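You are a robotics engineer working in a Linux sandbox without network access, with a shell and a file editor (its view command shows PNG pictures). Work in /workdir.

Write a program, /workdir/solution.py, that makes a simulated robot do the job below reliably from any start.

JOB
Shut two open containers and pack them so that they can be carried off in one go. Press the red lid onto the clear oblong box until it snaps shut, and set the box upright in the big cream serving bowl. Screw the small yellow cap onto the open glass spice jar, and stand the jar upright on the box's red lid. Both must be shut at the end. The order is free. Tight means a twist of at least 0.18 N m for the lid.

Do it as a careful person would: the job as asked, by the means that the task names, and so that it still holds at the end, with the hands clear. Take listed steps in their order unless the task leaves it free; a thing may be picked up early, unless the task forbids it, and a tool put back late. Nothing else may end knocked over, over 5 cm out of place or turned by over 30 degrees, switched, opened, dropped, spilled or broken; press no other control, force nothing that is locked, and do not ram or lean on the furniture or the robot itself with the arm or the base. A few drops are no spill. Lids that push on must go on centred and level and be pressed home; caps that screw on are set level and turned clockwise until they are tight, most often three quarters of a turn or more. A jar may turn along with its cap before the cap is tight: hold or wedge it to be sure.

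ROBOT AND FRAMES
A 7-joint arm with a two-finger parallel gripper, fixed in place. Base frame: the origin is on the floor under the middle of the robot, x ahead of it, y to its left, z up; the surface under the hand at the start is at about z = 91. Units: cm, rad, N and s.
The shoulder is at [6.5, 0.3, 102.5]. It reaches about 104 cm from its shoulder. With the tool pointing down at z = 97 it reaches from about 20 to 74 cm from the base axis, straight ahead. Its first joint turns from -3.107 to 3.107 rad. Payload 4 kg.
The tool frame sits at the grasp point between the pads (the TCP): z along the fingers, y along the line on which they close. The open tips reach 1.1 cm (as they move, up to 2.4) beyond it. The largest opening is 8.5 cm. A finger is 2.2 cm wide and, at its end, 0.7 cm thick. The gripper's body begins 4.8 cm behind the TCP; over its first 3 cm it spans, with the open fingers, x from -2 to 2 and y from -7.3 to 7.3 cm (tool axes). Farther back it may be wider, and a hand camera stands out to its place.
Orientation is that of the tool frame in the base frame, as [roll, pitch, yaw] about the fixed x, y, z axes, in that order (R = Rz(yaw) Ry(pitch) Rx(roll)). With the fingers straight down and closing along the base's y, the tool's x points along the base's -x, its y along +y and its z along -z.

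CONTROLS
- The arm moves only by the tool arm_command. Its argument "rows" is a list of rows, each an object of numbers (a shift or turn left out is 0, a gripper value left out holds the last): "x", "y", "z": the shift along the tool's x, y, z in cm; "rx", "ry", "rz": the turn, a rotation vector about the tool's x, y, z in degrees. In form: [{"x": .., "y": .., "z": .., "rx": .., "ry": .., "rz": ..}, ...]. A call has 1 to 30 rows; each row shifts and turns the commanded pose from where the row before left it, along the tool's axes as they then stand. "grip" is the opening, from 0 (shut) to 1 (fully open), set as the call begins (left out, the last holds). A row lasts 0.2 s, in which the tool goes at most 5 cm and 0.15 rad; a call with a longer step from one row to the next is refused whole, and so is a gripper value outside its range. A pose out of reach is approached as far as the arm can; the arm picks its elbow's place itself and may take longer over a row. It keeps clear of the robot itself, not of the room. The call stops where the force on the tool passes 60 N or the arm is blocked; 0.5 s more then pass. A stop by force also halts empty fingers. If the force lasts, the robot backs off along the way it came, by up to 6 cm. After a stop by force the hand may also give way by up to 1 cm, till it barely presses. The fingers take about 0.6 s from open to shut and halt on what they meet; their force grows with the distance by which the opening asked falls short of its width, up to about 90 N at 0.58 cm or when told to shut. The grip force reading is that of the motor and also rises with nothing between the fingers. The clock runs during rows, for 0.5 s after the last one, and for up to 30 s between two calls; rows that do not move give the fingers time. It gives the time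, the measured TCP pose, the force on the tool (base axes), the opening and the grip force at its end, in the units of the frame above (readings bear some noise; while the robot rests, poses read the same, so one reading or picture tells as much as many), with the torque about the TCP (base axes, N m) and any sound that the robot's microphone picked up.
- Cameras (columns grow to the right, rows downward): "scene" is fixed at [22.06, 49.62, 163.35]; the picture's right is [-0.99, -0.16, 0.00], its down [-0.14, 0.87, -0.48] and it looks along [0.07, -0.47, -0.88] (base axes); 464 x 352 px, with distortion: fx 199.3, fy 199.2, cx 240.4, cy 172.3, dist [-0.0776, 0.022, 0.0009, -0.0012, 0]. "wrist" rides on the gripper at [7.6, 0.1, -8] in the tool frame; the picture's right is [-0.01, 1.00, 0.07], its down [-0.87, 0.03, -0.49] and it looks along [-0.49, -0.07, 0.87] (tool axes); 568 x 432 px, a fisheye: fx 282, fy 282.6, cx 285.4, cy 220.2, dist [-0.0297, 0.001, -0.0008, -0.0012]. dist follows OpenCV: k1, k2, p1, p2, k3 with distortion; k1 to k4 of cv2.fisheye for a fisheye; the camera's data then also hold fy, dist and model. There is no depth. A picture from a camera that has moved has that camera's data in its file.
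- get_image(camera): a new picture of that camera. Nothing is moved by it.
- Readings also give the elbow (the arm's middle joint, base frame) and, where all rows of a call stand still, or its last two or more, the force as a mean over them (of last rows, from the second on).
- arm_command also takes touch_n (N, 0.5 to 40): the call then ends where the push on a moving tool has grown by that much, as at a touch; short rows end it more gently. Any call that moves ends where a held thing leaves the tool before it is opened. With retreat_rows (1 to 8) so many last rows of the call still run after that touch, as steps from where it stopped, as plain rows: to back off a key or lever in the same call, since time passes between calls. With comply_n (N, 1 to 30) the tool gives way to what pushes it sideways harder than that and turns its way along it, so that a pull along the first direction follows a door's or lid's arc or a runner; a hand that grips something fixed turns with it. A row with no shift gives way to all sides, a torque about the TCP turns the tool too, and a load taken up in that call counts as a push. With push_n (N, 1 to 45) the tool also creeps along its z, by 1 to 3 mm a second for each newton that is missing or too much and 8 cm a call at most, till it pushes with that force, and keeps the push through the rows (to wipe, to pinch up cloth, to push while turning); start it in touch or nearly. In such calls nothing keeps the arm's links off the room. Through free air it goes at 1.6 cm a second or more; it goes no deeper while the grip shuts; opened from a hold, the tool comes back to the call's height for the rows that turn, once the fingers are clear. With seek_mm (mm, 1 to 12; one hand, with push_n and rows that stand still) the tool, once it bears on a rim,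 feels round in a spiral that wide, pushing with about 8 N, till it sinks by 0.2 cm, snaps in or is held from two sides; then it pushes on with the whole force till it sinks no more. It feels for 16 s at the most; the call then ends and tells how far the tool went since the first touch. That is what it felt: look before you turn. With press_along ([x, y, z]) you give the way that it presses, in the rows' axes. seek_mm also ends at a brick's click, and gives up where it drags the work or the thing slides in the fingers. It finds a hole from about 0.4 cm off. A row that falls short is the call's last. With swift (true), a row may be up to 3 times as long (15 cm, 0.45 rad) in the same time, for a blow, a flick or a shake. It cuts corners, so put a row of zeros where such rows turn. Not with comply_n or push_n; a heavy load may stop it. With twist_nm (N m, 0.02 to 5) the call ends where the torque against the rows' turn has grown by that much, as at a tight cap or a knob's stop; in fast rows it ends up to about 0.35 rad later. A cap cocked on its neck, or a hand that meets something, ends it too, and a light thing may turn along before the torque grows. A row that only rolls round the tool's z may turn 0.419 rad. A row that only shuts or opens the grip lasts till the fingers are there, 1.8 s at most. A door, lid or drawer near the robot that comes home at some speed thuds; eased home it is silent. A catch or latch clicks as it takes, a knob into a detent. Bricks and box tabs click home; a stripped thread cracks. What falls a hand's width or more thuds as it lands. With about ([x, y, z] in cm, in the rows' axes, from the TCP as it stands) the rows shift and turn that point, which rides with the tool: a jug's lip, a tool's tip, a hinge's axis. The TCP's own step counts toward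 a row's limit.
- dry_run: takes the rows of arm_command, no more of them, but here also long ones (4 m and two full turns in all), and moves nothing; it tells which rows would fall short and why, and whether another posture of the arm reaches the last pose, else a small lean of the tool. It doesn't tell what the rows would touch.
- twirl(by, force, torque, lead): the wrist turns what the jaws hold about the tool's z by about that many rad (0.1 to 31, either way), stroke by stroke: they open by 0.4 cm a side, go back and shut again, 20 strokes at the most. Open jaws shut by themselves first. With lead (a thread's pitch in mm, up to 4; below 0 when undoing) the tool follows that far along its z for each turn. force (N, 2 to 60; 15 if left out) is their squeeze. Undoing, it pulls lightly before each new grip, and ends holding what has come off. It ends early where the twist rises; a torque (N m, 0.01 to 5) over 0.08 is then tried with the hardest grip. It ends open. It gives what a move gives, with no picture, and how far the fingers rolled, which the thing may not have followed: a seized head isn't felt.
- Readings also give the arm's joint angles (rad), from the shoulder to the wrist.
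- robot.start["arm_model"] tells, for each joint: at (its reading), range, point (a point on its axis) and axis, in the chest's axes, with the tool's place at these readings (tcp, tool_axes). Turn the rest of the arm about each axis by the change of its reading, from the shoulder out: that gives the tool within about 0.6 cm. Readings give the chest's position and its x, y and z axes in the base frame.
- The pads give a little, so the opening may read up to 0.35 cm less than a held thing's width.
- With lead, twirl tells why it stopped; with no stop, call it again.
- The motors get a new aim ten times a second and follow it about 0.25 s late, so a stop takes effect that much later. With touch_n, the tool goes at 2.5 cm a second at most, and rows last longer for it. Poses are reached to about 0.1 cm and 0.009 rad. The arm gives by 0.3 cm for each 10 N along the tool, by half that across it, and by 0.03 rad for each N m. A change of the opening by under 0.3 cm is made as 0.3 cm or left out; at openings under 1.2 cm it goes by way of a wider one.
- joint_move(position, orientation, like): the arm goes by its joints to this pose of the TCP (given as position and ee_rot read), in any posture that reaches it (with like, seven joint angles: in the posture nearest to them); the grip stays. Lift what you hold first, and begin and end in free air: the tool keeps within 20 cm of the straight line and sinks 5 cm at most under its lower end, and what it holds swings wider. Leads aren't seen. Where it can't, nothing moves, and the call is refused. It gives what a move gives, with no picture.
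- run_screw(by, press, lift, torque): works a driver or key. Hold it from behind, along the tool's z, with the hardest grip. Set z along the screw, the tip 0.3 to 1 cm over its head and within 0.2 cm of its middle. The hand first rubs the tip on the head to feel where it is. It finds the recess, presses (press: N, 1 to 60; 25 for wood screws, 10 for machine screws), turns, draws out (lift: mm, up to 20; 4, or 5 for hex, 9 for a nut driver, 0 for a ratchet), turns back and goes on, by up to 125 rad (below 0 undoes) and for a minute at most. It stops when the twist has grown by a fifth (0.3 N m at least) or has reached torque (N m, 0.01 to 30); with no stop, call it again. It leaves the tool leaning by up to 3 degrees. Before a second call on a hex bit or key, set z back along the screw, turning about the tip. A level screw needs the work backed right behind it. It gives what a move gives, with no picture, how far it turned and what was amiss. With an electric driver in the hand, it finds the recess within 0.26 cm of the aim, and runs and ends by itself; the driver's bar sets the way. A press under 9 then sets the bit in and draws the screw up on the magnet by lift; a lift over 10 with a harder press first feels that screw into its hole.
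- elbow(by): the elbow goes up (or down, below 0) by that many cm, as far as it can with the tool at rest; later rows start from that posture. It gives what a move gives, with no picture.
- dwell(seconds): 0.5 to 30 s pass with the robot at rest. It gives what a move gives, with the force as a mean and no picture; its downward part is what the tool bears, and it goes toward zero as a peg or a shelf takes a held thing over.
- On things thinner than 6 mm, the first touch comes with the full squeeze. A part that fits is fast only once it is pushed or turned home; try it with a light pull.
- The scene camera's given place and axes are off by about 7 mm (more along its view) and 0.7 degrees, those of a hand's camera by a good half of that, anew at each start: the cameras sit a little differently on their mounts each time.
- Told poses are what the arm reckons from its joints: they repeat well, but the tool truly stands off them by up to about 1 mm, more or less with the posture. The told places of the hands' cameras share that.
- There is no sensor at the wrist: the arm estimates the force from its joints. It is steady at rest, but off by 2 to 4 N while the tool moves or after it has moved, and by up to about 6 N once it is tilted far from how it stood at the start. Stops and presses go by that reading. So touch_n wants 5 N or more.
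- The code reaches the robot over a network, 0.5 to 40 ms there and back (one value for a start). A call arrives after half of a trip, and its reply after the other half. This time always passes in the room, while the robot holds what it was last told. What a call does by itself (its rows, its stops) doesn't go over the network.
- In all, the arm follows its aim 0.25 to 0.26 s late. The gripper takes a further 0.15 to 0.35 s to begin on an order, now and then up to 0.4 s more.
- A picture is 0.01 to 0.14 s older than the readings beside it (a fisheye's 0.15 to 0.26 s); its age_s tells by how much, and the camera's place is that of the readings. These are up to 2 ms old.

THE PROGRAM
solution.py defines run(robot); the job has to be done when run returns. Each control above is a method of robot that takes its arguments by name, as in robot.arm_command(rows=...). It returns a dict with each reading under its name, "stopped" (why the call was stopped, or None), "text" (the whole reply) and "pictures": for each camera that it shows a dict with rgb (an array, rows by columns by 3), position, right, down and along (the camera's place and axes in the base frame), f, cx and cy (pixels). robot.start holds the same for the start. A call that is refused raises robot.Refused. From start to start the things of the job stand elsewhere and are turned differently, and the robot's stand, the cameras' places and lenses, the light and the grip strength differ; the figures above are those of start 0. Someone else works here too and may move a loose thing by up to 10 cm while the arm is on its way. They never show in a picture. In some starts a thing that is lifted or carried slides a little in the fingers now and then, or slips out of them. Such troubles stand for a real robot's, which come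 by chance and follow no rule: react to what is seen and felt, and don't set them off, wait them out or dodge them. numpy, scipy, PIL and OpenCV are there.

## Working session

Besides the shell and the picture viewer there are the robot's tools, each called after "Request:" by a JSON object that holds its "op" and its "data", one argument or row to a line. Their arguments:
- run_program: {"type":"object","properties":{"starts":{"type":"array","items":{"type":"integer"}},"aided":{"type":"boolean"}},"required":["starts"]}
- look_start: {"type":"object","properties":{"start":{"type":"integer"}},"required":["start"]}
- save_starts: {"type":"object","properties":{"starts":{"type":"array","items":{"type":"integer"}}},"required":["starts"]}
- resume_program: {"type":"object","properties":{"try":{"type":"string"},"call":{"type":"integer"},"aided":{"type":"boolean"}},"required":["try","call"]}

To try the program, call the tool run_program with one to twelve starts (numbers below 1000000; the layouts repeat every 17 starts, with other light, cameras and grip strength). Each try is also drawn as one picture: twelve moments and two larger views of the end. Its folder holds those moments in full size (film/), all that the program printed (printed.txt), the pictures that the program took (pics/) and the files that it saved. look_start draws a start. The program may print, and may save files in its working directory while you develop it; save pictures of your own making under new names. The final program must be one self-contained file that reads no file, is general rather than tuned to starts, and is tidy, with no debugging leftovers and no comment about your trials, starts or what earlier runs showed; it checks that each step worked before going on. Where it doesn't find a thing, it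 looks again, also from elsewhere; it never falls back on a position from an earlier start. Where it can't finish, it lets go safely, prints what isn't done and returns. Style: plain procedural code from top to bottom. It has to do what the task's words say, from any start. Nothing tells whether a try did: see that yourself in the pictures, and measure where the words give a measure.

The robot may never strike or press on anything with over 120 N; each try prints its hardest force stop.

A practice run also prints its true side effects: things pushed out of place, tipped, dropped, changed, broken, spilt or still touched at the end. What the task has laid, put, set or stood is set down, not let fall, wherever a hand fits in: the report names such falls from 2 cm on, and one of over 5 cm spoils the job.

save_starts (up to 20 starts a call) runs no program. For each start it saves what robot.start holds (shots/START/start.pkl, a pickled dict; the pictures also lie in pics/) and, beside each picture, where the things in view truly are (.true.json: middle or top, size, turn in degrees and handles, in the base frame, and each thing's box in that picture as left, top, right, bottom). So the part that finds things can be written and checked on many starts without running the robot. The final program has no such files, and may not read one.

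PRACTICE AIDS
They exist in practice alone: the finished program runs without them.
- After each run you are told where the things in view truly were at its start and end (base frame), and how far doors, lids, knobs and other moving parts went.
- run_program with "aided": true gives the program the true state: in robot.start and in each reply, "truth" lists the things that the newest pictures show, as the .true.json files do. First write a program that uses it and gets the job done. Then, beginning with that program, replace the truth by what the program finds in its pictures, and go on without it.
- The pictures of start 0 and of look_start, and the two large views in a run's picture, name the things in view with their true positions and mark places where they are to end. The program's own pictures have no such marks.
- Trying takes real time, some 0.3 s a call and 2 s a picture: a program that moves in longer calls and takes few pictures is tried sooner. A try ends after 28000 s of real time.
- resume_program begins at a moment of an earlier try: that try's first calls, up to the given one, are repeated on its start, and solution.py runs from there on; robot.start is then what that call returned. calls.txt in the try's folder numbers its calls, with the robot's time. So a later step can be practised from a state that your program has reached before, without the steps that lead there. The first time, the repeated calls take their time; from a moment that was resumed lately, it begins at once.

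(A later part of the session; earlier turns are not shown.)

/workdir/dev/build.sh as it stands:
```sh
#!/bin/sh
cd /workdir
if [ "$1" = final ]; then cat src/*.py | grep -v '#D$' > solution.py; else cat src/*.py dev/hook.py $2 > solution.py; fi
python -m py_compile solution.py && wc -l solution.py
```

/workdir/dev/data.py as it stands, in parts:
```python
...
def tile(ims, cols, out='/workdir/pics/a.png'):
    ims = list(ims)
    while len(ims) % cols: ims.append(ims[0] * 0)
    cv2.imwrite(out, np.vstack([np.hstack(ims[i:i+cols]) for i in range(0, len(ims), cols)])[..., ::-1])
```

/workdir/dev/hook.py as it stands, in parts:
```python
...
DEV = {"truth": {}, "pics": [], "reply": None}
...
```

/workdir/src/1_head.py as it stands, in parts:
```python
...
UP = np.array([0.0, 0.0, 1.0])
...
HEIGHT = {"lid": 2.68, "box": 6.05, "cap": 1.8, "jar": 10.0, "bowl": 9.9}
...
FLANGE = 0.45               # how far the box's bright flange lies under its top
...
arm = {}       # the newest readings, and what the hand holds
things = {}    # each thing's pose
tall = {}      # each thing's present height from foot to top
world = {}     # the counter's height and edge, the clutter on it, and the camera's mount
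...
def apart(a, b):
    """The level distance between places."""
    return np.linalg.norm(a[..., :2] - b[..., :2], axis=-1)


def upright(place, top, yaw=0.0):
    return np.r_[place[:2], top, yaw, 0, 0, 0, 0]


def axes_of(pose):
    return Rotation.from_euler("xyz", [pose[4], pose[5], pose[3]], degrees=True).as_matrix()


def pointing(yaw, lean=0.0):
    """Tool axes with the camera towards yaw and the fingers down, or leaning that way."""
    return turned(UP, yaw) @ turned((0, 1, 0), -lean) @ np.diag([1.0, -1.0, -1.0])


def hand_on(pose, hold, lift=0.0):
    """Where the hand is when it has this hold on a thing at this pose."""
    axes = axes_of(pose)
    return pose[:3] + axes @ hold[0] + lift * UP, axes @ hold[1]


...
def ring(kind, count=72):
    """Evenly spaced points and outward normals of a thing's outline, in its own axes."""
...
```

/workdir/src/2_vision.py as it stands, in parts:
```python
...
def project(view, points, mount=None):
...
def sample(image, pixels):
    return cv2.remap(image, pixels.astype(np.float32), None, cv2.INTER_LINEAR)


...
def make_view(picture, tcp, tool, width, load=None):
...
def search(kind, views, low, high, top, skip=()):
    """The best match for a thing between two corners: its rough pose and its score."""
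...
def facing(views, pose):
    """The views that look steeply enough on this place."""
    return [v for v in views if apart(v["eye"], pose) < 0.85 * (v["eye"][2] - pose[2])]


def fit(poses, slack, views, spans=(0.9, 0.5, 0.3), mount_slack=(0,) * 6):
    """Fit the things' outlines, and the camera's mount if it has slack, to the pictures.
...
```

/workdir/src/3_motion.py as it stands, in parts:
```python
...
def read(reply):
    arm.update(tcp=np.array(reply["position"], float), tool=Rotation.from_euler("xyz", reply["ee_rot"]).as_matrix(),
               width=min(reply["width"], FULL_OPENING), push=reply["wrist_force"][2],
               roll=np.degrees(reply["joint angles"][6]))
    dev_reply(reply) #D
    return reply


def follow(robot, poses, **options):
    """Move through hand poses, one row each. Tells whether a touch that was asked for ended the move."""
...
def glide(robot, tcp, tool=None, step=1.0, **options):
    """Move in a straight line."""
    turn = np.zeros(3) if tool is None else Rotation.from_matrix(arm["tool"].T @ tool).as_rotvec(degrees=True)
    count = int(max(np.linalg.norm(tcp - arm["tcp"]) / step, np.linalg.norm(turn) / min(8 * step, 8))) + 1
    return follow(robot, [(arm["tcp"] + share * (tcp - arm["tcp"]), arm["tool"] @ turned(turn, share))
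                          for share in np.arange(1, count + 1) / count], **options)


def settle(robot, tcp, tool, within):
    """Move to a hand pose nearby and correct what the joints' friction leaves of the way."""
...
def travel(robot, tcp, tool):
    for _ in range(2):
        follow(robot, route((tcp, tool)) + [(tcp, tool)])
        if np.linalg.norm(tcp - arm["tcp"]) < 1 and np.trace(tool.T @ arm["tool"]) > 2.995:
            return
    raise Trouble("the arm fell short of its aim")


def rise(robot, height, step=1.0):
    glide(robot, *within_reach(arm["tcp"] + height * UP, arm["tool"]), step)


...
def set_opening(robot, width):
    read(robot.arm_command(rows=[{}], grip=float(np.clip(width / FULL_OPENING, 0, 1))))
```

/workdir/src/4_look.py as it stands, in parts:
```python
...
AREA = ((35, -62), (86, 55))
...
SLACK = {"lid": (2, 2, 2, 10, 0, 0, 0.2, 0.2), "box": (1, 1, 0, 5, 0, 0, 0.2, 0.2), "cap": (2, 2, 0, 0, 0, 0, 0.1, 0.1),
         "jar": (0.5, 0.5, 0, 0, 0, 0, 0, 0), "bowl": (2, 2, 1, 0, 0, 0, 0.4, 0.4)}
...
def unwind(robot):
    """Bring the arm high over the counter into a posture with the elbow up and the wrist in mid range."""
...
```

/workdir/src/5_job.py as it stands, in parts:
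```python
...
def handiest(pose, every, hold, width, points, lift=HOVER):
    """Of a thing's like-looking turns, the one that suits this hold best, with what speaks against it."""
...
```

Request:
{"op": "run_program", "data": {
  "starts": [0,5,6],
  "aided": true
}}

```text
start 0: the program ran to its end; ended at 168 s after 90 calls; force stops 0; side effects: none; picture: runs/026_start0/film.png
truly, at the start (base frame, cm): food box middle [70.9, 6.1, 94.0], turned -81.0 degrees; serving bowl top [57.6, -26.8, 91.8], turned 74.0 degrees; cumin jar middle [50.4, 13.0, 96.0], turned -9.0 degrees; lid middle [49.5, 41.2, 92.8], turned -108.0 degrees; lid middle [47.0, -0.4, 91.9], turned -37.0 degrees; serving bowl middle [57.6, -26.8, 96.0], turned 74.0 degrees; pepper mill head middle [64.9, 25.2, 105.3], turned to 0.0 degrees (shut 0.0, open 360.0); salt shaker middle [68.6, 18.7, 95.4], turned -56.0 degrees; pepper mill middle [64.9, 25.2, 96.9], turned -47.0 degrees
truly, at the end (base frame, cm): food box middle [70.9, 6.1, 94.0], turned -81.0 degrees; cumin jar middle [50.4, 13.0, 96.0], turned -9.0 degrees; lid middle [52.6, 41.3, 92.8], turned -101.0 degrees; pepper mill head middle [64.9, 25.2, 105.3], turned to 0.0 degrees (shut 0.0, open 360.0); pepper mill middle [64.9, 25.2, 96.9], turned -47.0 degrees; potato masher middle [71.2, 41.7, 94.0], turned 104.0 degrees; salt shaker middle [68.6, 18.7, 95.4], turned -56.0 degrees; fork middle [80.8, 44.0, 92.0], turned 95.0 degrees; dip dish middle [60.7, 69.8, 92.5], turned -55.0 degrees; shot glass middle [76.7, 71.0, 93.9], turned -121.0 degrees; lid middle [47.0, -0.4, 91.9], turned -37.0 degrees
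truly, parts that move: pepper mill head turns from 0 (shut) to 360 (open) degrees: 0 at the start, 0 to 0 on the way, 0 at the end
0 e 0.05 z 0.05 0 [-0.2 -4.1 2.86 t0 w2.49] [-0.2 -4.3 2.86 t0 w1.20] [-0.2 -4.3 2.84 t0 w1.20] [-0.2 -4.3 2.89 t0 w1.20] [-0.3 -4.4 2.81 t0 w1.20] [-0.3 -4.4 2.87 t0 w1.20] [-0.2 -4.3 2.89 t0 w1.20] [-0.3 -4.3 2.83 t0 w1.20]
1 e 0.19 z 0.04 0 [-0.1 -4.1 2.84 t0 w2.55] [-0.1 -4.3 2.94 t0 w1.20] [-0.1 -4.4 2.93 t0 w1.20] [-0.1 -4.3 2.86 t0 w1.20] [-0.1 -4.4 2.85 t0 w1.20] [-0.1 -4.4 2.92 t0 w1.20] [-0.1 -4.3 2.89 t0 w1.20] [-0.1 -4.4 2.92 t0 w1.20]
2 e 0.06 z 0.05 0 [0.0 -4.2 2.84 t0 w2.55] [0.1 -4.3 2.76 t1 w1.20] [0.1 -4.3 2.81 t1 w1.20] [0.0 -4.3 2.81 t1 w1.20] [0.0 -4.3 2.85 t1 w1.20] [0.0 -4.3 2.79 t1 w1.20] [0.1 -4.3 2.86 t1 w1.20] [0.1 -4.3 2.83 t1 w1.20]
3 e -0.14 z 0.04 1.0 [0.1 -4.4 2.83 t0 w2.55] [-0.1 -4.3 2.86 t0 w1.20] [-0.1 -4.3 2.87 t0 w1.20] [-0.1 -4.3 2.86 t0 w1.20] [-0.1 -4.3 2.81 t0 w1.20] [-0.1 -4.3 2.79 t0 w1.20] [-0.1 -4.3 2.81 t0 w1.20] [-0.1 -4.3 2.81 t0 w1.20]
   !! t 142.6 ['stopped in row 8: the held thing left the tool; the commanded pose is now the measured one']
4 e -0.08 z 0.09 1.0 [0.2 -4.3 2.90 t0 w2.49] [0.1 -4.4 2.94 t0 w1.20] [0.2 -4.3 2.87 t0 w1.20] [0.1 -4.4 2.93 t0 w1.20] [0.2 -4.3 2.94 t0 w1.20] [0.2 -4.4 2.93 t0 w1.20] [0.1 -4.3 2.91 t0 w1.20] stopped in row 8: the held thing left th[0.3 -3.5 4.28 t0 w0.96]
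   MOVED lid [50.0, 41.1, 97.7] -105.0 -> [52.6, 41.3, 92.8] -101.0 0 t 164.1 tcp [ 54.16  40.1  107.9 ]
   !! t 164.1 ['stopped in row 5: the held thing left the tool; the commanded pose is now the measured one']
5 e -0.09 z 0.04 0 [-0.1 -4.3 2.84 t0 w2.49] [-0.1 -4.3 2.65 t3 w1.20] [-0.1 -4.4 2.66 t3 w1.20] [-0.1 -4.4 2.65 t3 w1.20] [-0.1 -4.3 2.69 t3 w1.20] [-0.1 -4.3 2.74 t3 w1.20] stopped in row 5: the held thing left th[0.7 -1.8 15.10 t0 w0.00]

start 5: the program ran to its end; ended at 152 s after 87 calls; force stops 0; side effects: the hand isn't clear of food box/cap; picture: runs/026_start5/film.png
truly, at the start (base frame, cm): food box middle [54.8, 5.7, 94.8], turned -145.0 degrees; serving bowl top [50.1, -36.1, 92.6], turned 98.0 degrees; cumin jar middle [64.6, -15.3, 96.8], turned 79.0 degrees; lid middle [51.0, 25.7, 93.6], turned -66.0 degrees; serving bowl middle [50.1, -36.1, 96.8], turned 98.0 degrees; lid middle [53.9, -9.4, 92.7], turned -78.0 degrees
truly, at the end (base frame, cm): food box middle [54.8, 5.7, 94.8], turned -145.0 degrees; cumin jar middle [64.6, -15.3, 96.8], turned 79.0 degrees; lid middle [51.4, 26.2, 93.6], turned -65.0 degrees; pepper mill middle [71.4, 13.7, 97.7], turned -105.0 degrees; pepper mill head middle [71.4, 13.7, 106.1], turned to 0.0 degrees (shut 0.0, open 360.0); potato masher middle [77.0, 35.0, 94.8], turned 106.0 degrees; fork middle [84.9, 35.7, 92.9], turned 94.0 degrees; shot glass middle [82.1, 51.4, 94.9], turned -63.0 degrees; lid middle [53.9, -9.4, 92.7], turned -78.0 degrees
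truly, parts that move: pepper mill head turns from 0 (shut) to 360 (open) degrees: 0 at the start, 0 to 0 on the way, 0 at the end
0 e -0.08 z 0.06 0 [-0.2 -4.4 3.03 t0 w2.49] [-0.0 -4.4 2.94 t1 w1.20] [-0.0 -4.3 2.99 t1 w1.20] [-0.0 -4.3 2.94 t1 w1.20] [-0.1 -4.3 3.31 t2 w1.20] [-0.1 -4.3 3.28 t3 w1.20] [-0.1 -4.3 3.32 t2 w1.20] [-0.1 -4.3 3.28 t2 w1.20]
1 e 0.06 z 0.08 0 [-0.2 -4.3 3.03 t0 w2.55] [-0.2 -3.8 2.37 t14 w0.00]
   !! t 76.5 ['stopped in row 4: the held thing left the tool; the commanded pose is now the measured one']
2 e 0.08 z 0.05 0 [0.0 -4.2 3.06 t0 w2.49] [-0.0 -4.3 3.08 t0 w1.20] [0.0 -4.3 3.04 t0 w1.20] [-0.0 -4.2 3.01 t0 w1.20] stopped in row 4: the held thing left th[-0.0 -3.6 6.67 t0 w0.00]
3 e -0.10 z 0.06 1.0 [0.1 -4.3 3.06 t0 w2.49] [0.1 -4.3 3.08 t0 w1.20] [0.2 -4.3 3.08 t0 w1.20] [0.1 -4.3 3.06 t0 w1.20] [0.1 -4.2 3.38 t3 w1.20] [0.1 -4.3 3.39 t3 w1.20] [0.2 -4.2 3.44 t3 w1.20] [0.2 -4.3 3.18 t1 w1.20]
4 e 0.06 z 0.07 1.0 [0.2 -4.3 3.07 t0 w2.49] [0.2 -4.3 2.95 t1 w1.20] [0.3 -4.3 2.95 t1 w1.20] [0.3 -4.3 3.00 t1 w1.20] [0.2 -4.4 2.99 t1 w1.20] [0.3 -4.3 2.97 t1 w1.20] [0.3 -4.3 3.24 t2 w1.20] [0.2 -4.3 3.20 t2 w1.20]
5 e -0.10 z 0.05 0 [-0.0 -4.3 3.02 t0 w2.52] [0.1 -4.3 2.91 t1 w1.20] [0.0 -4.3 2.96 t1 w1.20] [0.0 -4.3 3.02 t1 w1.20] [-0.0 -4.4 2.98 t1 w1.20] [-0.0 -4.3 2.95 t1 w1.20] [0.1 -4.3 2.97 t1 w1.20] [0.0 -4.3 3.00 t1 w1.20]

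start 6: the program ran to its end; ended at 173 s after 92 calls; force stops 0; side effects: the hand isn't clear of food box/cap; picture: runs/026_start6/film.png
truly, at the start (base frame, cm): food box middle [60.1, -0.6, 93.2], turned 87.0 degrees; serving bowl top [55.8, -30.0, 91.0], turned -6.0 degrees; cumin jar middle [47.3, 7.7, 95.2], turned 43.0 degrees; lid middle [59.5, 25.9, 92.0], turned -55.0 degrees; serving bowl middle [55.8, -30.0, 95.2], turned -6.0 degrees; lid middle [48.4, -12.1, 91.1], turned -80.0 degrees
truly, at the end (base frame, cm): food box middle [60.1, -0.6, 93.2], turned 87.0 degrees; cumin jar middle [47.3, 7.7, 95.2], turned 43.0 degrees; lid middle [56.1, 24.7, 92.0], turned -50.0 degrees; pepper mill middle [79.9, 16.2, 96.1], turned -47.0 degrees; salt shaker middle [76.1, 6.9, 94.6], turned -58.0 degrees; pepper mill head middle [79.9, 16.2, 104.5], turned to 0.0 degrees (shut 0.0, open 360.0); potato masher middle [77.3, 39.1, 93.2], turned 110.0 degrees; lid middle [48.4, -12.1, 91.1], turned -80.0 degrees; fork middle [88.9, 33.4, 91.2], turned 88.0 degrees
truly, parts that move: pepper mill head turns from 0 (shut) to 360 (open) degrees: 0 at the start, 0 to 0 on the way, 0 at the end
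   MOVED lid [59.5, 26.1, 96.9] -55.0 -> [56.4, 24.8, 92.1] -50.0 1 t 46.8 tcp [ 55.99  23.67 107.18]
   !! t 46.8 ['stopped in row 5: the held thing left the tool; the commanded pose is now the measured one']
0 e 0.11 z 0.08 0 [0.1 -4.2 2.99 t0 w2.47] [0.1 -4.2 2.99 t0 w1.20] [0.2 -4.2 2.93 t0 w1.20] [0.1 -4.2 3.01 t0 w1.20] [0.1 -4.2 3.00 t0 w1.20] [0.1 -4.2 2.93 t0 w1.20] stopped in row 5: the held thing left th[-0.7 -1.0 15.08 t1 w0.00]
1 e 0.01 z 0.04 0 [0.2 -4.3 2.94 t0 w2.47] [0.2 -4.2 2.98 t0 w1.20] [0.1 -4.2 2.90 t0 w1.20] [0.2 -4.2 2.91 t0 w1.20] [0.1 -4.3 2.89 t0 w1.20] [0.1 -4.2 2.95 t0 w1.20] [0.2 -4.2 2.93 t0 w1.20] [0.1 -4.2 2.96 t0 w1.20]
2 e -0.08 z 0.07 0 [0.0 -4.4 2.96 t0 w2.45] [0.0 -4.2 2.99 t0 w1.20] [0.0 -4.2 2.96 t0 w1.20] [0.0 -4.2 2.92 t0 w1.20] [-0.0 -4.3 3.00 t0 w1.20] [-0.0 -4.2 2.91 t0 w1.20] [-0.0 -4.2 2.98 t0 w1.20] [-0.0 -4.2 2.99 t0 w1.20]
3 e 0.08 z 0.06 1.0 [-0.1 -4.2 2.98 t0 w2.45] [-0.1 -4.2 3.00 t0 w1.20] [-0.1 -4.2 2.94 t0 w1.20] [-0.1 -4.2 2.99 t0 w1.20] [-0.1 -4.3 2.98 t0 w1.20] [-0.1 -4.2 2.93 t0 w1.20] [-0.1 -4.2 2.92 t0 w1.20] [-0.1 -4.2 2.93 t0 w1.20]
4 e -0.11 z 0.05 1.0 [-0.3 -4.5 2.94 t0 w2.52] [-0.3 -4.2 2.95 t0 w1.20] [-0.3 -4.2 2.91 t0 w1.20] [-0.3 -4.2 2.88 t0 w1.20] [-0.3 -4.2 2.94 t0 w1.20] [-0.2 -4.3 2.90 t0 w1.20] [-0.3 -4.2 3.18 t2 w1.20] [-0.3 -4.1 3.04 t1 w1.20]
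5 e 0.09 z 0.07 0 [-0.1 -4.2 2.97 t0 w2.52] [0.0 -4.2 2.99 t0 w1.20] [0.0 -4.2 3.04 t0 w1.20] [-0.0 -4.2 3.00 t0 w1.20] [0.0 -4.2 3.00 t0 w1.20] [-0.0 -4.2 3.03 t0 w1.20] [0.1 -4.2 2.92 t0 w1.20] [-0.0 -4.2 2.92 t0 w1.20]
```

```bash
cd /workdir && cat > dev/x3.py <<'EOF'

def run(robot):
    arm.update(held=None); tall.update(HEIGHT)
    world.update(counter=91.25, mount=np.zeros(6), clutter=np.zeros((0, 3)), edge=(0, 35))
    read(robot.start)
    T = DEV["truth"]
    world["counter"] = T["lid"]["foot_top_z"][0]
    unwind(robot)
    kind = "cap" if T["jar"]["centre"][0] > 66 or T["jar"]["centre"][1] < -10 else "jar"
    def st():
        off = (np.array(T[kind]["centre"]) - arm["tcp"]) @ arm["tool"]
        return "[%.1f %.1f %.1f t%d]" % (*off, T[kind]["tilt"])
    for trial in range(4):
        hold = ((-3.2 if kind == "jar" else 0.75) * UP, pointing(0))
        things[kind] = handiest(upright(np.array(T[kind]["centre"]), world["counter"] + HEIGHT[kind]), 15, hold, 7, np.zeros((0, 3)))[1]
        set_opening(robot, 7)
        if trial == 0: travel(robot, *hand_on(things[kind], hold, 7))
        settle(robot, *hand_on(things[kind], hold), 0.1)
        set_opening(robot, 0)
        out = [st()]; base = arm["tcp"].copy()
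        try:
            rise(robot, 0.8, 0.4); out.append(st())
            rise(robot, 4, 1.0); out.append(st())
            read(robot.arm_command(rows=[{}] * 25)); out.append(st())
            for _ in range(4):
                follow(robot, [(arm["tcp"] + k * UP, arm["tool"]) for k in (1, 3, 5, 7, 8, 7, 5, 3, 1, 0)]); out.append(st())
            glide(robot, base + 0.1 * UP, step=0.5); out.append(st())
        except Trouble as t:
            out.append(str(t)[:40] + st())
        print(trial, kind, *out)
        set_opening(robot, 7)
        if T[kind]["tilt"] > 3: print("tilted", T[kind]); break
EOF
dev/build.sh dev dev/x3.py
```

```text
1181 solution.py
```

Request:
{"op": "run_program", "data": {
  "starts": [0,5,6],
  "aided": true
}}

```text
start 0: the program ran to its end; ended at 23 s after 9 calls; force stops 0; side effects: cumin jar tipped; picture: runs/027_start0/film.png
truly, at the start (base frame, cm): food box middle [70.9, 6.1, 94.0], turned -81.0 degrees; serving bowl top [57.6, -26.8, 91.8], turned 74.0 degrees; cumin jar middle [50.4, 13.0, 96.0], turned -9.0 degrees; lid middle [49.5, 41.2, 92.8], turned -108.0 degrees; lid middle [47.0, -0.4, 91.9], turned -37.0 degrees; serving bowl middle [57.6, -26.8, 96.0], turned 74.0 degrees; pepper mill head middle [64.9, 25.2, 105.3], turned to 0.0 degrees (shut 0.0, open 360.0); salt shaker middle [68.6, 18.7, 95.4], turned -56.0 degrees; pepper mill middle [64.9, 25.2, 96.9], turned -47.0 degrees
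truly, at the end (base frame, cm): food box middle [70.9, 6.1, 94.0], turned -81.0 degrees; serving bowl top [57.6, -26.8, 91.8], turned 74.0 degrees; cumin jar middle [56.9, 16.2, 93.1], turned -65.0 degrees; lid middle [49.5, 41.2, 92.8], turned -108.0 degrees; lid middle [47.0, -0.4, 91.9], turned -37.0 degrees; pepper mill head middle [64.9, 25.2, 105.3], turned to 0.0 degrees (shut 0.0, open 360.0); pepper mill middle [64.9, 25.2, 96.9], turned -47.0 degrees; salt shaker middle [68.6, 18.7, 95.4], turned -56.0 degrees; potato masher middle [71.2, 41.7, 94.0], turned 104.0 degrees; serving bowl middle [57.6, -26.8, 96.0], turned 74.0 degrees
truly, parts that move: pepper mill head turns from 0 (shut) to 360 (open) degrees: 0 at the start, 0 to 0 on the way, 0 at the end
   MOVED jar [50.4, 13.1, 96.8] -9.0 -> [56.9, 16.2, 93.1] -65.0 90 t 21.0 tcp [ 50.39  13.03 102.36]
   !! t 21.0 ['stopped in row 4: the held thing left the tool; the commanded pose is now the measured one']
0 jar [0.1 -0.0 2.8 t0] [0.0 -0.1 2.8 t0] stopped in row 4: the held thing left th[7.2 -1.4 9.2 t90]
tilted {'name': 'cumin jar', 'centre': [56.9, 16.2, 93.1], 'size': [4.3, 4.3, 10.0], 'yaw': -65.0, 'tilt': 90, 'foot_top_z': [90.2, 96.1]}

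start 5: the program ran to its end; ended at 116 s after 51 calls; force stops 0; side effects: the hand isn't clear of cumin jar/cap; picture: runs/027_start5/film.png
truly, at the start (base frame, cm): food box middle [54.8, 5.7, 94.8], turned -145.0 degrees; serving bowl top [50.1, -36.1, 92.6], turned 98.0 degrees; cumin jar middle [64.6, -15.3, 96.8], turned 79.0 degrees; lid middle [51.0, 25.7, 93.6], turned -66.0 degrees; serving bowl middle [50.1, -36.1, 96.8], turned 98.0 degrees; lid middle [53.9, -9.4, 92.7], turned -78.0 degrees
truly, at the end (base frame, cm): food box middle [54.8, 5.7, 94.8], turned -145.0 degrees; cumin jar middle [64.6, -15.3, 96.8], turned 79.0 degrees; lid middle [51.0, 25.7, 93.6], turned -66.0 degrees; lid middle [53.3, -9.0, 92.7], turned -67.0 degrees; salt shaker middle [70.7, 5.0, 96.2], turned -132.0 degrees; serving bowl middle [50.1, -36.1, 96.8], turned 98.0 degrees; pepper mill middle [71.4, 13.7, 97.7], turned -105.0 degrees; pepper mill head middle [71.4, 13.7, 106.1], turned to 0.0 degrees (shut 0.0, open 360.0); peeled avocado half middle [86.1, -22.9, 93.7]; peeled avocado half middle [89.5, -16.2, 93.7]; peeled avocado half middle [90.6, -20.0, 95.8]; avocado chunk middle [90.5, -24.3, 94.4]; sponge middle [73.5, -43.9, 93.4]; clear food tub middle [92.9, -22.4, 95.4], turned -90.0 degrees; white tub lid middle [93.0, -22.5, 92.3], turned -90.0 degrees; peeled avocado half middle [91.1, -29.1, 93.7]
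truly, parts that move: pepper mill head turns from 0 (shut) to 360 (open) degrees: 0 at the start, 0 to 0 on the way, 0 at the end
0 cap [-0.0 -0.1 2.6 t0] [-0.0 -0.1 2.7 t0] [-0.1 -0.0 2.6 t0] [-0.0 -0.0 2.7 t0] [-0.0 -0.0 2.7 t0] [-0.1 -0.0 2.6 t0] [-0.0 0.0 2.6 t0] [-0.0 -0.0 2.6 t0] [0.0 -0.0 2.6 t0]
1 cap [0.0 -0.0 2.7 t0] [-0.0 -0.0 2.7 t0] [0.0 -0.0 2.7 t0] [0.0 -0.0 2.7 t0] [-0.0 -0.1 2.4 t1] [-0.0 -0.0 2.4 t1] [-0.1 -0.0 2.4 t1] [-0.0 -0.1 2.5 t1] [-0.1 0.0 2.4 t1]
2 cap [0.0 -0.1 2.7 t0] [0.0 -0.1 2.7 t0] [0.1 -0.0 2.6 t0] [0.1 -0.0 2.6 t0] [0.0 -0.0 2.3 t0] [0.0 -0.1 2.3 t0] [0.0 -0.0 2.3 t0] [0.0 -0.0 2.3 t0] [-0.0 -0.1 2.4 t0]
3 cap [-0.0 -0.0 2.6 t0] [-0.0 -0.0 2.6 t0] [-0.0 0.0 2.7 t0] [-0.0 -0.0 2.7 t0] [-0.0 -0.1 2.2 t1] [-0.0 -0.1 2.2 t1] [-0.0 -0.0 1.6 t1] [-0.0 -0.0 1.7 t1] [-0.1 -0.0 1.7 t1]

start 6: the program ran to its end; ended at 109 s after 47 calls; force stops 0; side effects: the hand isn't clear of cumin jar; picture: runs/027_start6/film.png
truly, at the start (base frame, cm): food box middle [60.1, -0.6, 93.2], turned 87.0 degrees; serving bowl top [55.8, -30.0, 91.0], turned -6.0 degrees; cumin jar middle [47.3, 7.7, 95.2], turned 43.0 degrees; lid middle [59.5, 25.9, 92.0], turned -55.0 degrees; serving bowl middle [55.8, -30.0, 95.2], turned -6.0 degrees; lid middle [48.4, -12.1, 91.1], turned -80.0 degrees
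truly, at the end (base frame, cm): food box middle [60.1, -0.6, 93.2], turned 87.0 degrees; cumin jar middle [47.6, 6.7, 95.2], turned 35.0 degrees; lid middle [59.5, 25.9, 92.0], turned -55.0 degrees; lid middle [48.4, -12.1, 91.1], turned -80.0 degrees; salt shaker middle [76.1, 6.9, 94.6], turned -58.0 degrees; pepper mill middle [79.9, 16.2, 96.1], turned -47.0 degrees; pepper mill head middle [79.9, 16.2, 104.5], turned to 0.0 degrees (shut 0.0, open 360.0); serving bowl middle [55.8, -30.0, 95.2], turned -6.0 degrees; potato masher middle [77.3, 39.1, 93.2], turned 110.0 degrees
truly, parts that move: pepper mill head turns from 0 (shut) to 360 (open) degrees: 0 at the start, 0 to 0 on the way, 0 at the end
   !! t 28.2 ['stopped in row 5: the held thing left the tool; the commanded pose is now the measured one']
0 jar [-0.2 -0.0 2.7 t0] [-0.1 0.1 2.7 t0] [-0.1 0.1 2.7 t0] [-0.1 0.1 2.7 t0] stopped in row 5: the held thing left th[-0.1 1.2 15.0 t1]
1 jar [-0.1 0.0 2.8 t0] [-0.1 -0.0 2.9 t0] [-0.1 0.0 2.8 t0] [-0.1 0.0 2.9 t0] [-0.0 0.1 2.9 t0] [-0.0 0.1 2.8 t0] [-0.0 0.0 2.9 t0] [-0.1 0.0 2.9 t0] [-0.1 0.0 2.9 t0]
2 jar [-0.0 0.0 2.8 t0] [0.0 0.0 2.8 t0] [0.0 0.0 2.8 t0] [0.0 0.0 2.9 t0] [0.1 0.0 2.8 t0] [0.0 0.0 2.9 t0] [-0.1 0.1 2.9 t0] [-0.1 -0.0 2.8 t0] [-0.0 0.0 2.9 t0]
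3 jar [-0.0 0.0 2.8 t0] [-0.1 -0.0 2.8 t0] [-0.0 0.0 2.8 t0] [-0.0 0.0 2.8 t0] [-0.0 0.1 2.8 t0] [-0.0 0.1 2.8 t0] [-0.0 0.1 2.8 t0] [-0.0 0.1 2.9 t0] [-0.0 0.1 2.9 t0]
```

```bash
cd /workdir; cat dev/data.py dev/t3.py; python - <<'EOF'
import pickle, numpy as np, cv2
from PIL import Image
V = pickle.load(open('runs/024_start4/views.pkl','rb'))
W = pickle.load(open('runs/024_start6/views.pkl','rb'))
X = pickle.load(open('runs/024_start3/views.pkl','rb'))
ims = [V[i]['pic']['rgb'] for i in (1,2,5)] + [W[1]['pic']['rgb'], X[26]['pic']['rgb'], X[28]['pic']['rgb']]
Image.fromarray(np.vstack([np.hstack(ims[:3]), np.hstack(ims[3:])])).save('/tmp/a.png')
EOF
```

```text
import numpy as np, cv2, glob, pickle
np.set_printoptions(precision=2, suppress=True, linewidth=200)
def sets(pat='/workdir/runs/01[67]_*'):
    for d in sorted(glob.glob(pat)):
        yield int(d.split('start')[-1]), pickle.load(open(d + '/views.pkl', 'rb'))
def proj(pic, P):
    q = (np.asarray(P, float) - pic['position']) @ np.array([pic['right'], pic['down'], pic['along']]).T
    r = np.hypot(q[..., 0], q[..., 1]) + 1e-9; t = np.arctan2(r, q[..., 2]); k = pic['dist']
    s = t * (1 + k[0] * t**2 + k[1] * t**4 + k[2] * t**6 + k[3] * t**8) / r
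    return np.stack([pic['cx'] + pic['f'] * s * q[..., 0], pic['cy'] + pic['fy'] * s * q[..., 1]], -1)
def tile(ims, cols, out='/workdir/pics/a.png'):
    ims = list(ims)
    while len(ims) % cols: ims.append(ims[0] * 0)
    cv2.imwrite(out, np.vstack([np.hstack(ims[i:i+cols]) for i in range(0, len(ims), cols)])[..., ::-1])
import sys,time; sys.path.insert(0,'/workdir/dev')
from data import *
src=open('/workdir/src/1_head.py').read()+open('/workdir/src/2_vision.py').read()
exec(src.replace("    middles = grid[border","    world['dbg']=mean\n    middles = grid[border"))
cal=pickle.load(open('/workdir/dev/cal.pkl','rb'))
ims=[]
for s,L in sets():
    P,world['mount'],z=cal[s]
    V=[make_view(l['pic'],l['p'],l['R'],l['w']) for l in L[:12]]
    skip=[(P['cap'],4),(P['bowl'],13),(P['lid'],5)]
    p,c=search('box',V[:8],(35,-60),(85,55),z+6.05,skip)
    m=world['dbg']; ims.append(np.dstack([np.clip((m[...,0]+m[...,2])*150+128,0,255).astype(np.uint8)]*3)[::1,::1])
    p2,c2=search('box',V[:8],P['box'][:2]-2,P['box'][:2]+2,z+6.05,skip)
    p3,c3=search('box',V[10:12],P['box'][:2]-12,P['box'][:2]+12,z+6.05,skip)
    print(s,p[:4],'%.2f'%c,'err',p[:2]-P['box'][:2],'true %.2f'%c2,'close %.2f'%c3,p3[:2]-P['box'][:2])
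tile([cv2.resize(i,None,fx=.8,fy=.8,interpolation=cv2.INTER_AREA) for i in ims],6)
```

View /tmp/a.png

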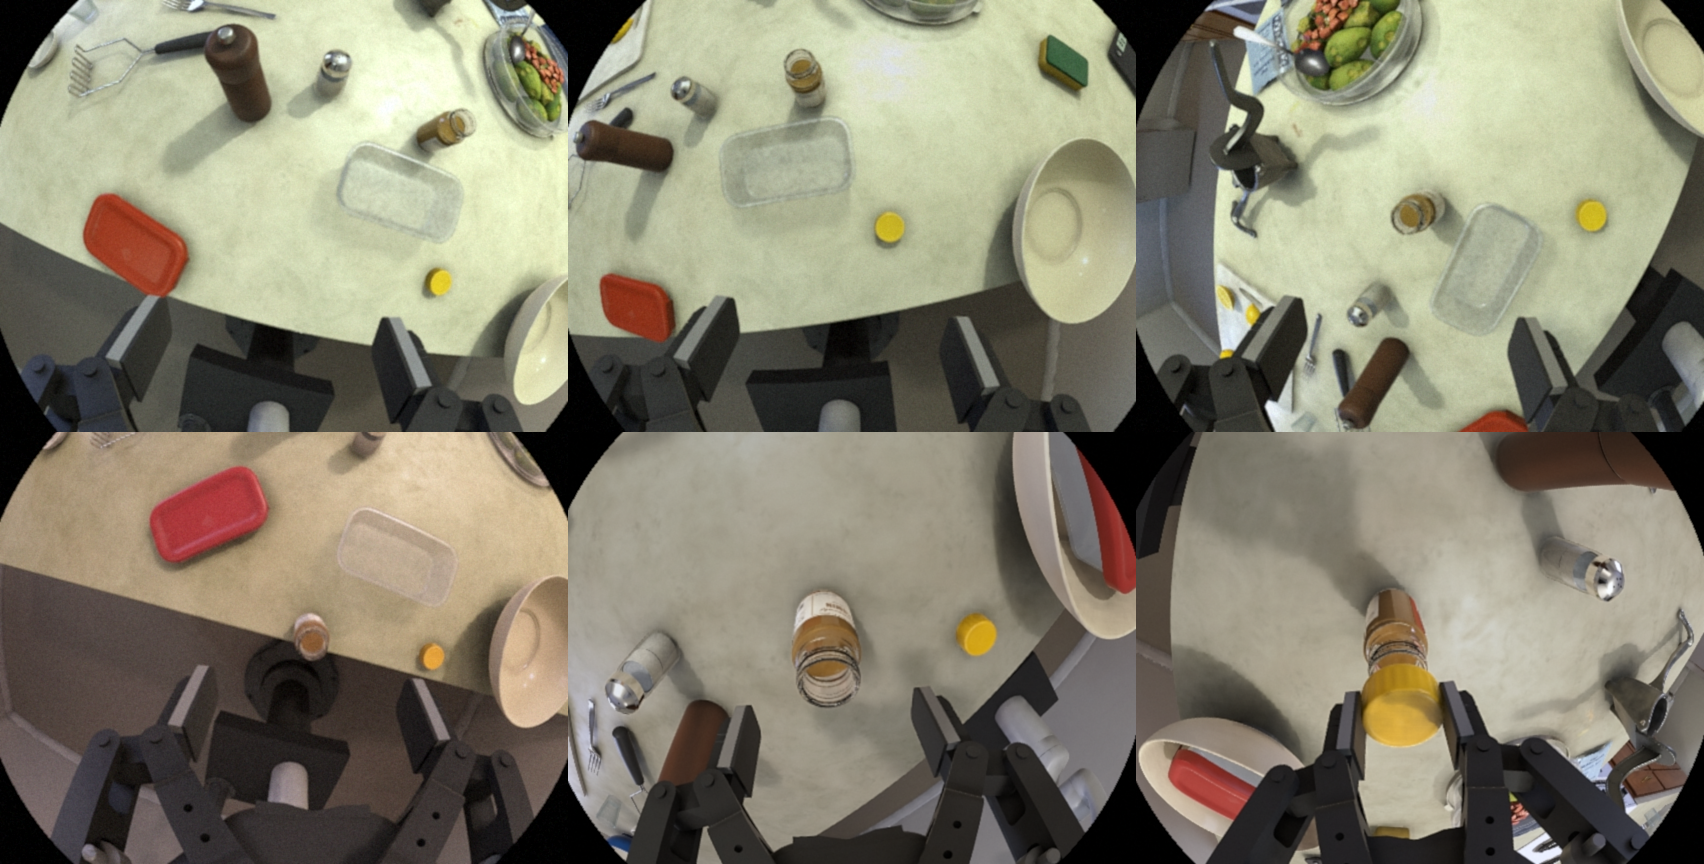

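```bash
cd /workdir && cat > dev/off.py <<'EOF'
"""offline harness: exec source, load surveys"""
import sys, os, glob, pickle, time; sys.path.insert(0, '/workdir/dev')
from data import tile
src = "".join(open(f).read() for f in sorted(glob.glob('/workdir/src/*.py')))
exec("\n".join(l for l in src.split("\n") if not l.endswith("#D")).split("def run(")[0])
np.set_printoptions(precision=2, suppress=True, linewidth=200)
NAMES = {"food box": "box", "cumin jar": "jar", "serving bowl": "bowl"}
def truth_of(l):
    T = l['truth']
    return {NAMES.get(k, k): v for k, v in T.items()}
def view_of(l): return make_view(l['pic'], l['p'], l['R'], l['w'], l.get('load'))
def surveys(pats=('016', '017', '021', '024')):
    f = '/workdir/dev/cal2.pkl'
    cal = pickle.load(open(f, 'rb')) if os.path.exists(f) else {}
    for pat in pats:
        for d in sorted(glob.glob('/workdir/runs/%s*' % pat)):
            if not os.path.exists(d + '/views.pkl'): continue
            L = pickle.load(open(d + '/views.pkl', 'rb')); name = d.split('/')[-1].replace('start', '')
            arm.update(held=None); tall.update(HEIGHT); things.clear()
            world.update(counter=91.0, mount=np.zeros(6), clutter=np.zeros((0, 3)))
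            V = [view_of(l) for l in L[:8]]
            if name not in cal:
                rough = {k: search(k, V, *AREA, 91 + HEIGHT[k])[0] for k in ("lid", "cap", "bowl")}
                slack = {k: np.maximum(SLACK[k], (0, 0, 2, 0, 0, 0, 0, 0)) for k in rough}
                cal[name] = fit(rough, slack, V, (1.5, 0.9, 0.5, 0.3), (0.4, 0.4, 0.4, 0.5, 0.5, 0.5))
                pickle.dump(cal, open(f, 'wb'))
            found, mount, share = cal[name]
            things.update({k: v.copy() for k, v in found.items()}); world.update(mount=mount.copy(), counter=found["lid"][2] - HEIGHT["lid"])
            T = {}
            for l in L[:8]: T.update(truth_of(l))
            yield name, L, V, T
def tpose(T, k): return upright(np.array(T[k]['centre']), world['counter'] + HEIGHT[k], T[k]['yaw'])
EOF
cat > dev/t4.py <<'EOF'
exec(open('/workdir/dev/off.py').read())
ims = []; ims2 = []
for name, L, V, T in surveys():
    j = tpose(T, 'jar'); b = tpose(T, 'box')
    v = min(V, key=lambda v: apart(v['eye'], j) + 50 * (1 - sample(v['open'], project(v, j[None, None, :3]))[0, 0]))
    c = project(v, j[:3] - 3.5 * UP)
    print(name, 'yellow %.2f warm %.2f grey %.2f' % tuple([sample(v[k], c[None, None])[0, 0] for k in ('yellow', 'warm')] + [sample(v['grey'], c[None, None])[0, 0] - v['counter'].mean()]), 'cap', [round(float(sample(v[k], project(v, things['cap'][None, None, :3]))[0, 0]), 2) for k in ('yellow', 'warm')])
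    ims.append(cv2.resize(cv2.getRectSubPix((np.exp(v['colour']) - 8).astype(np.uint8), (90, 90), tuple(c.tolist())), None, fx=2, fy=2))
    v = min(V, key=lambda v: apart(v['eye'], b) + 50 * (1 - sample(v['open'], project(v, b[None, None, :3]))[0, 0]))
    ims2.append(cv2.getRectSubPix((np.exp(v['colour']) - 8).astype(np.uint8), (180, 180), tuple(project(v, b[:3]).tolist())))
tile(ims + ims2, 8)
EOF
time python dev/t4.py
```

```text
016_102 yellow 0.62 warm 0.20 grey -0.74 cap [1.4, 0.14]
016_103 yellow 0.28 warm 0.19 grey -0.52 cap [-0.11, 0.0]
016_104 yellow 0.45 warm 0.22 grey -0.59 cap [0.76, 0.14]
016_105 yellow 0.52 warm 0.25 grey -0.64 cap [1.38, 0.19]
016_106 yellow 0.38 warm 0.19 grey -0.55 cap [0.35, 0.08]
016_107 yellow 0.63 warm 0.21 grey -0.63 cap [1.39, 0.13]
016_108 yellow 0.60 warm 0.14 grey -0.57 cap [0.97, 0.04]
016_109 yellow 0.39 warm 0.08 grey -0.60 cap [1.22, 0.03]
016_110 yellow 0.30 warm 0.19 grey -0.60 cap [1.0, 0.18]
017_111 yellow 0.37 warm 0.23 grey -0.61 cap [0.9, 0.2]
017_112 yellow 0.54 warm 0.33 grey -0.85 cap [1.29, 0.24]
017_113 yellow 0.14 warm 0.07 grey -0.47 cap [1.25, 0.15]
017_114 yellow 0.46 warm 0.18 grey -0.44 cap [1.03, 0.12]
017_115 yellow 0.45 warm 0.23 grey -0.72 cap [0.76, 0.13]
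017_116 yellow 0.58 warm 0.24 grey -0.63 cap [0.78, 0.11]
017_117 yellow 0.20 warm 0.07 grey -0.68 cap [0.47, 0.06]
017_118 yellow 0.47 warm 0.21 grey -0.55 cap [0.89, 0.16]
021_2 yellow 0.62 warm 0.22 grey -0.83 cap [1.1, 0.16]
024_0 yellow 0.41 warm 0.14 grey -0.70 cap [0.89, 0.08]
024_1 yellow 0.42 warm 0.23 grey -0.39 cap [0.03, 0.03]
024_3 yellow 0.59 warm 0.27 grey -0.63 cap [1.47, 0.23]
024_4 yellow 0.56 warm 0.21 grey -0.75 cap [1.36, 0.13]
024_5 yellow 0.46 warm 0.20 grey -0.58 cap [1.0, 0.13]
024_6 yellow 0.28 warm 0.26 grey -0.57 cap [0.69, 0.21]
real	0m18.935s
user	0m31.335s
sys	0m0.846s
```

View /workdir/pics/a.png

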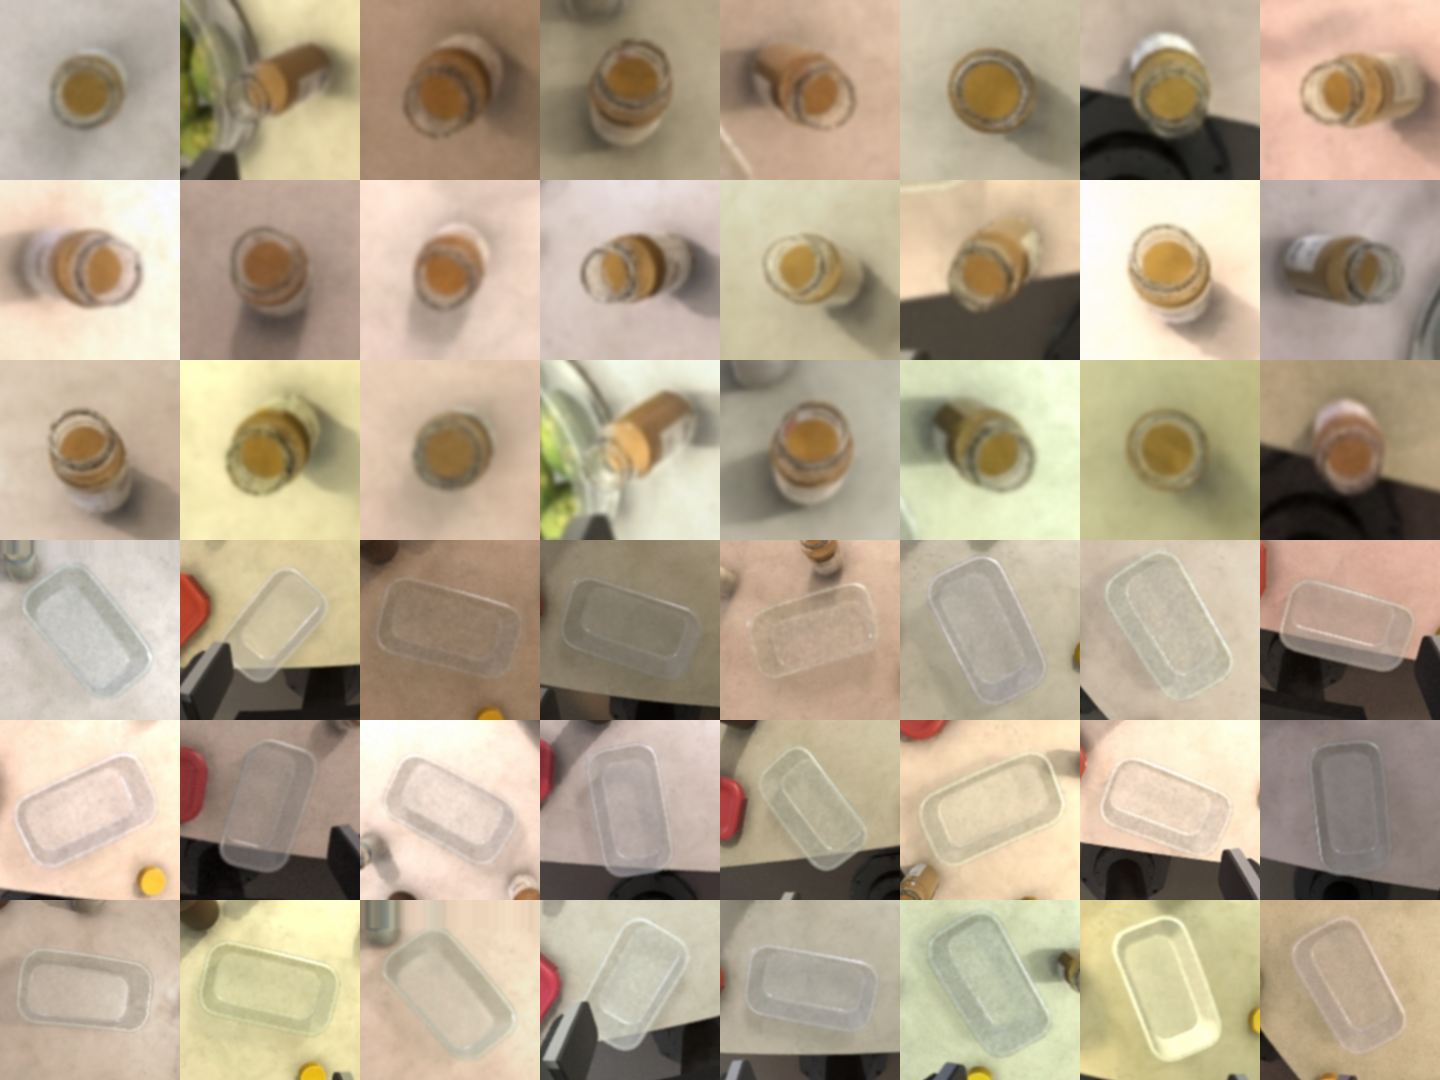

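```bash
cd /workdir && cat > dev/t5.py <<'EOF'
exec(open('/workdir/dev/off.py').read())
import matplotlib; matplotlib.use('Agg'); import matplotlib.pyplot as plt
EOF
python dev/t5.py 2>&1 | tail -1; cat > dev/t5.py <<'EOF'
exec(open('/workdir/dev/off.py').read())
ims = []
for name, L, V, T in surveys():
    b = tpose(T, 'box')
    pts, nrm = ring('box', 96); off = np.arange(-1.5, 1.51, 0.05)
    im = np.full((150, 244, 3), 255, np.uint8); cv2.line(im, (120, 0), (120, 150), (200, 200, 200)); cv2.line(im, (0, 75), (244, 75), (200, 200, 200))
    close = [view_of(l) for l in L[10:12]] if name != '024_4' else [view_of(l) for l in L[32:34]]
    for vs, col in ((facing(V, b), (255, 0, 0)), (close, (0, 0, 255))):
        P = []
        for v in vs:
            g = b[:3] + (pts[:, None] + off[None, :, None] * nrm[:, None] - FLANGE * UP) @ axes_of(b).T
            px = project(v, g); pr = sample(v['grey'], px); ok = sample(v['open'], px).min(1) > 0.99
            P.append((pr - pr[:, -8:].mean(1, keepdims=True))[ok])
        m = np.median(np.vstack(P), axis=0)
        cv2.polylines(im, [np.c_[np.arange(len(off)) * 4, 75 - m * 300].astype(np.int32)], False, col, 1, cv2.LINE_AA)
    cv2.putText(im, name, (2, 12), 0, 0.45, (0, 0, 0)); ims.append(im)
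tile(ims, 6)
EOF
python dev/t5.py
```

```text
ModuleNotFoundError: No module named 'matplotlib'
```

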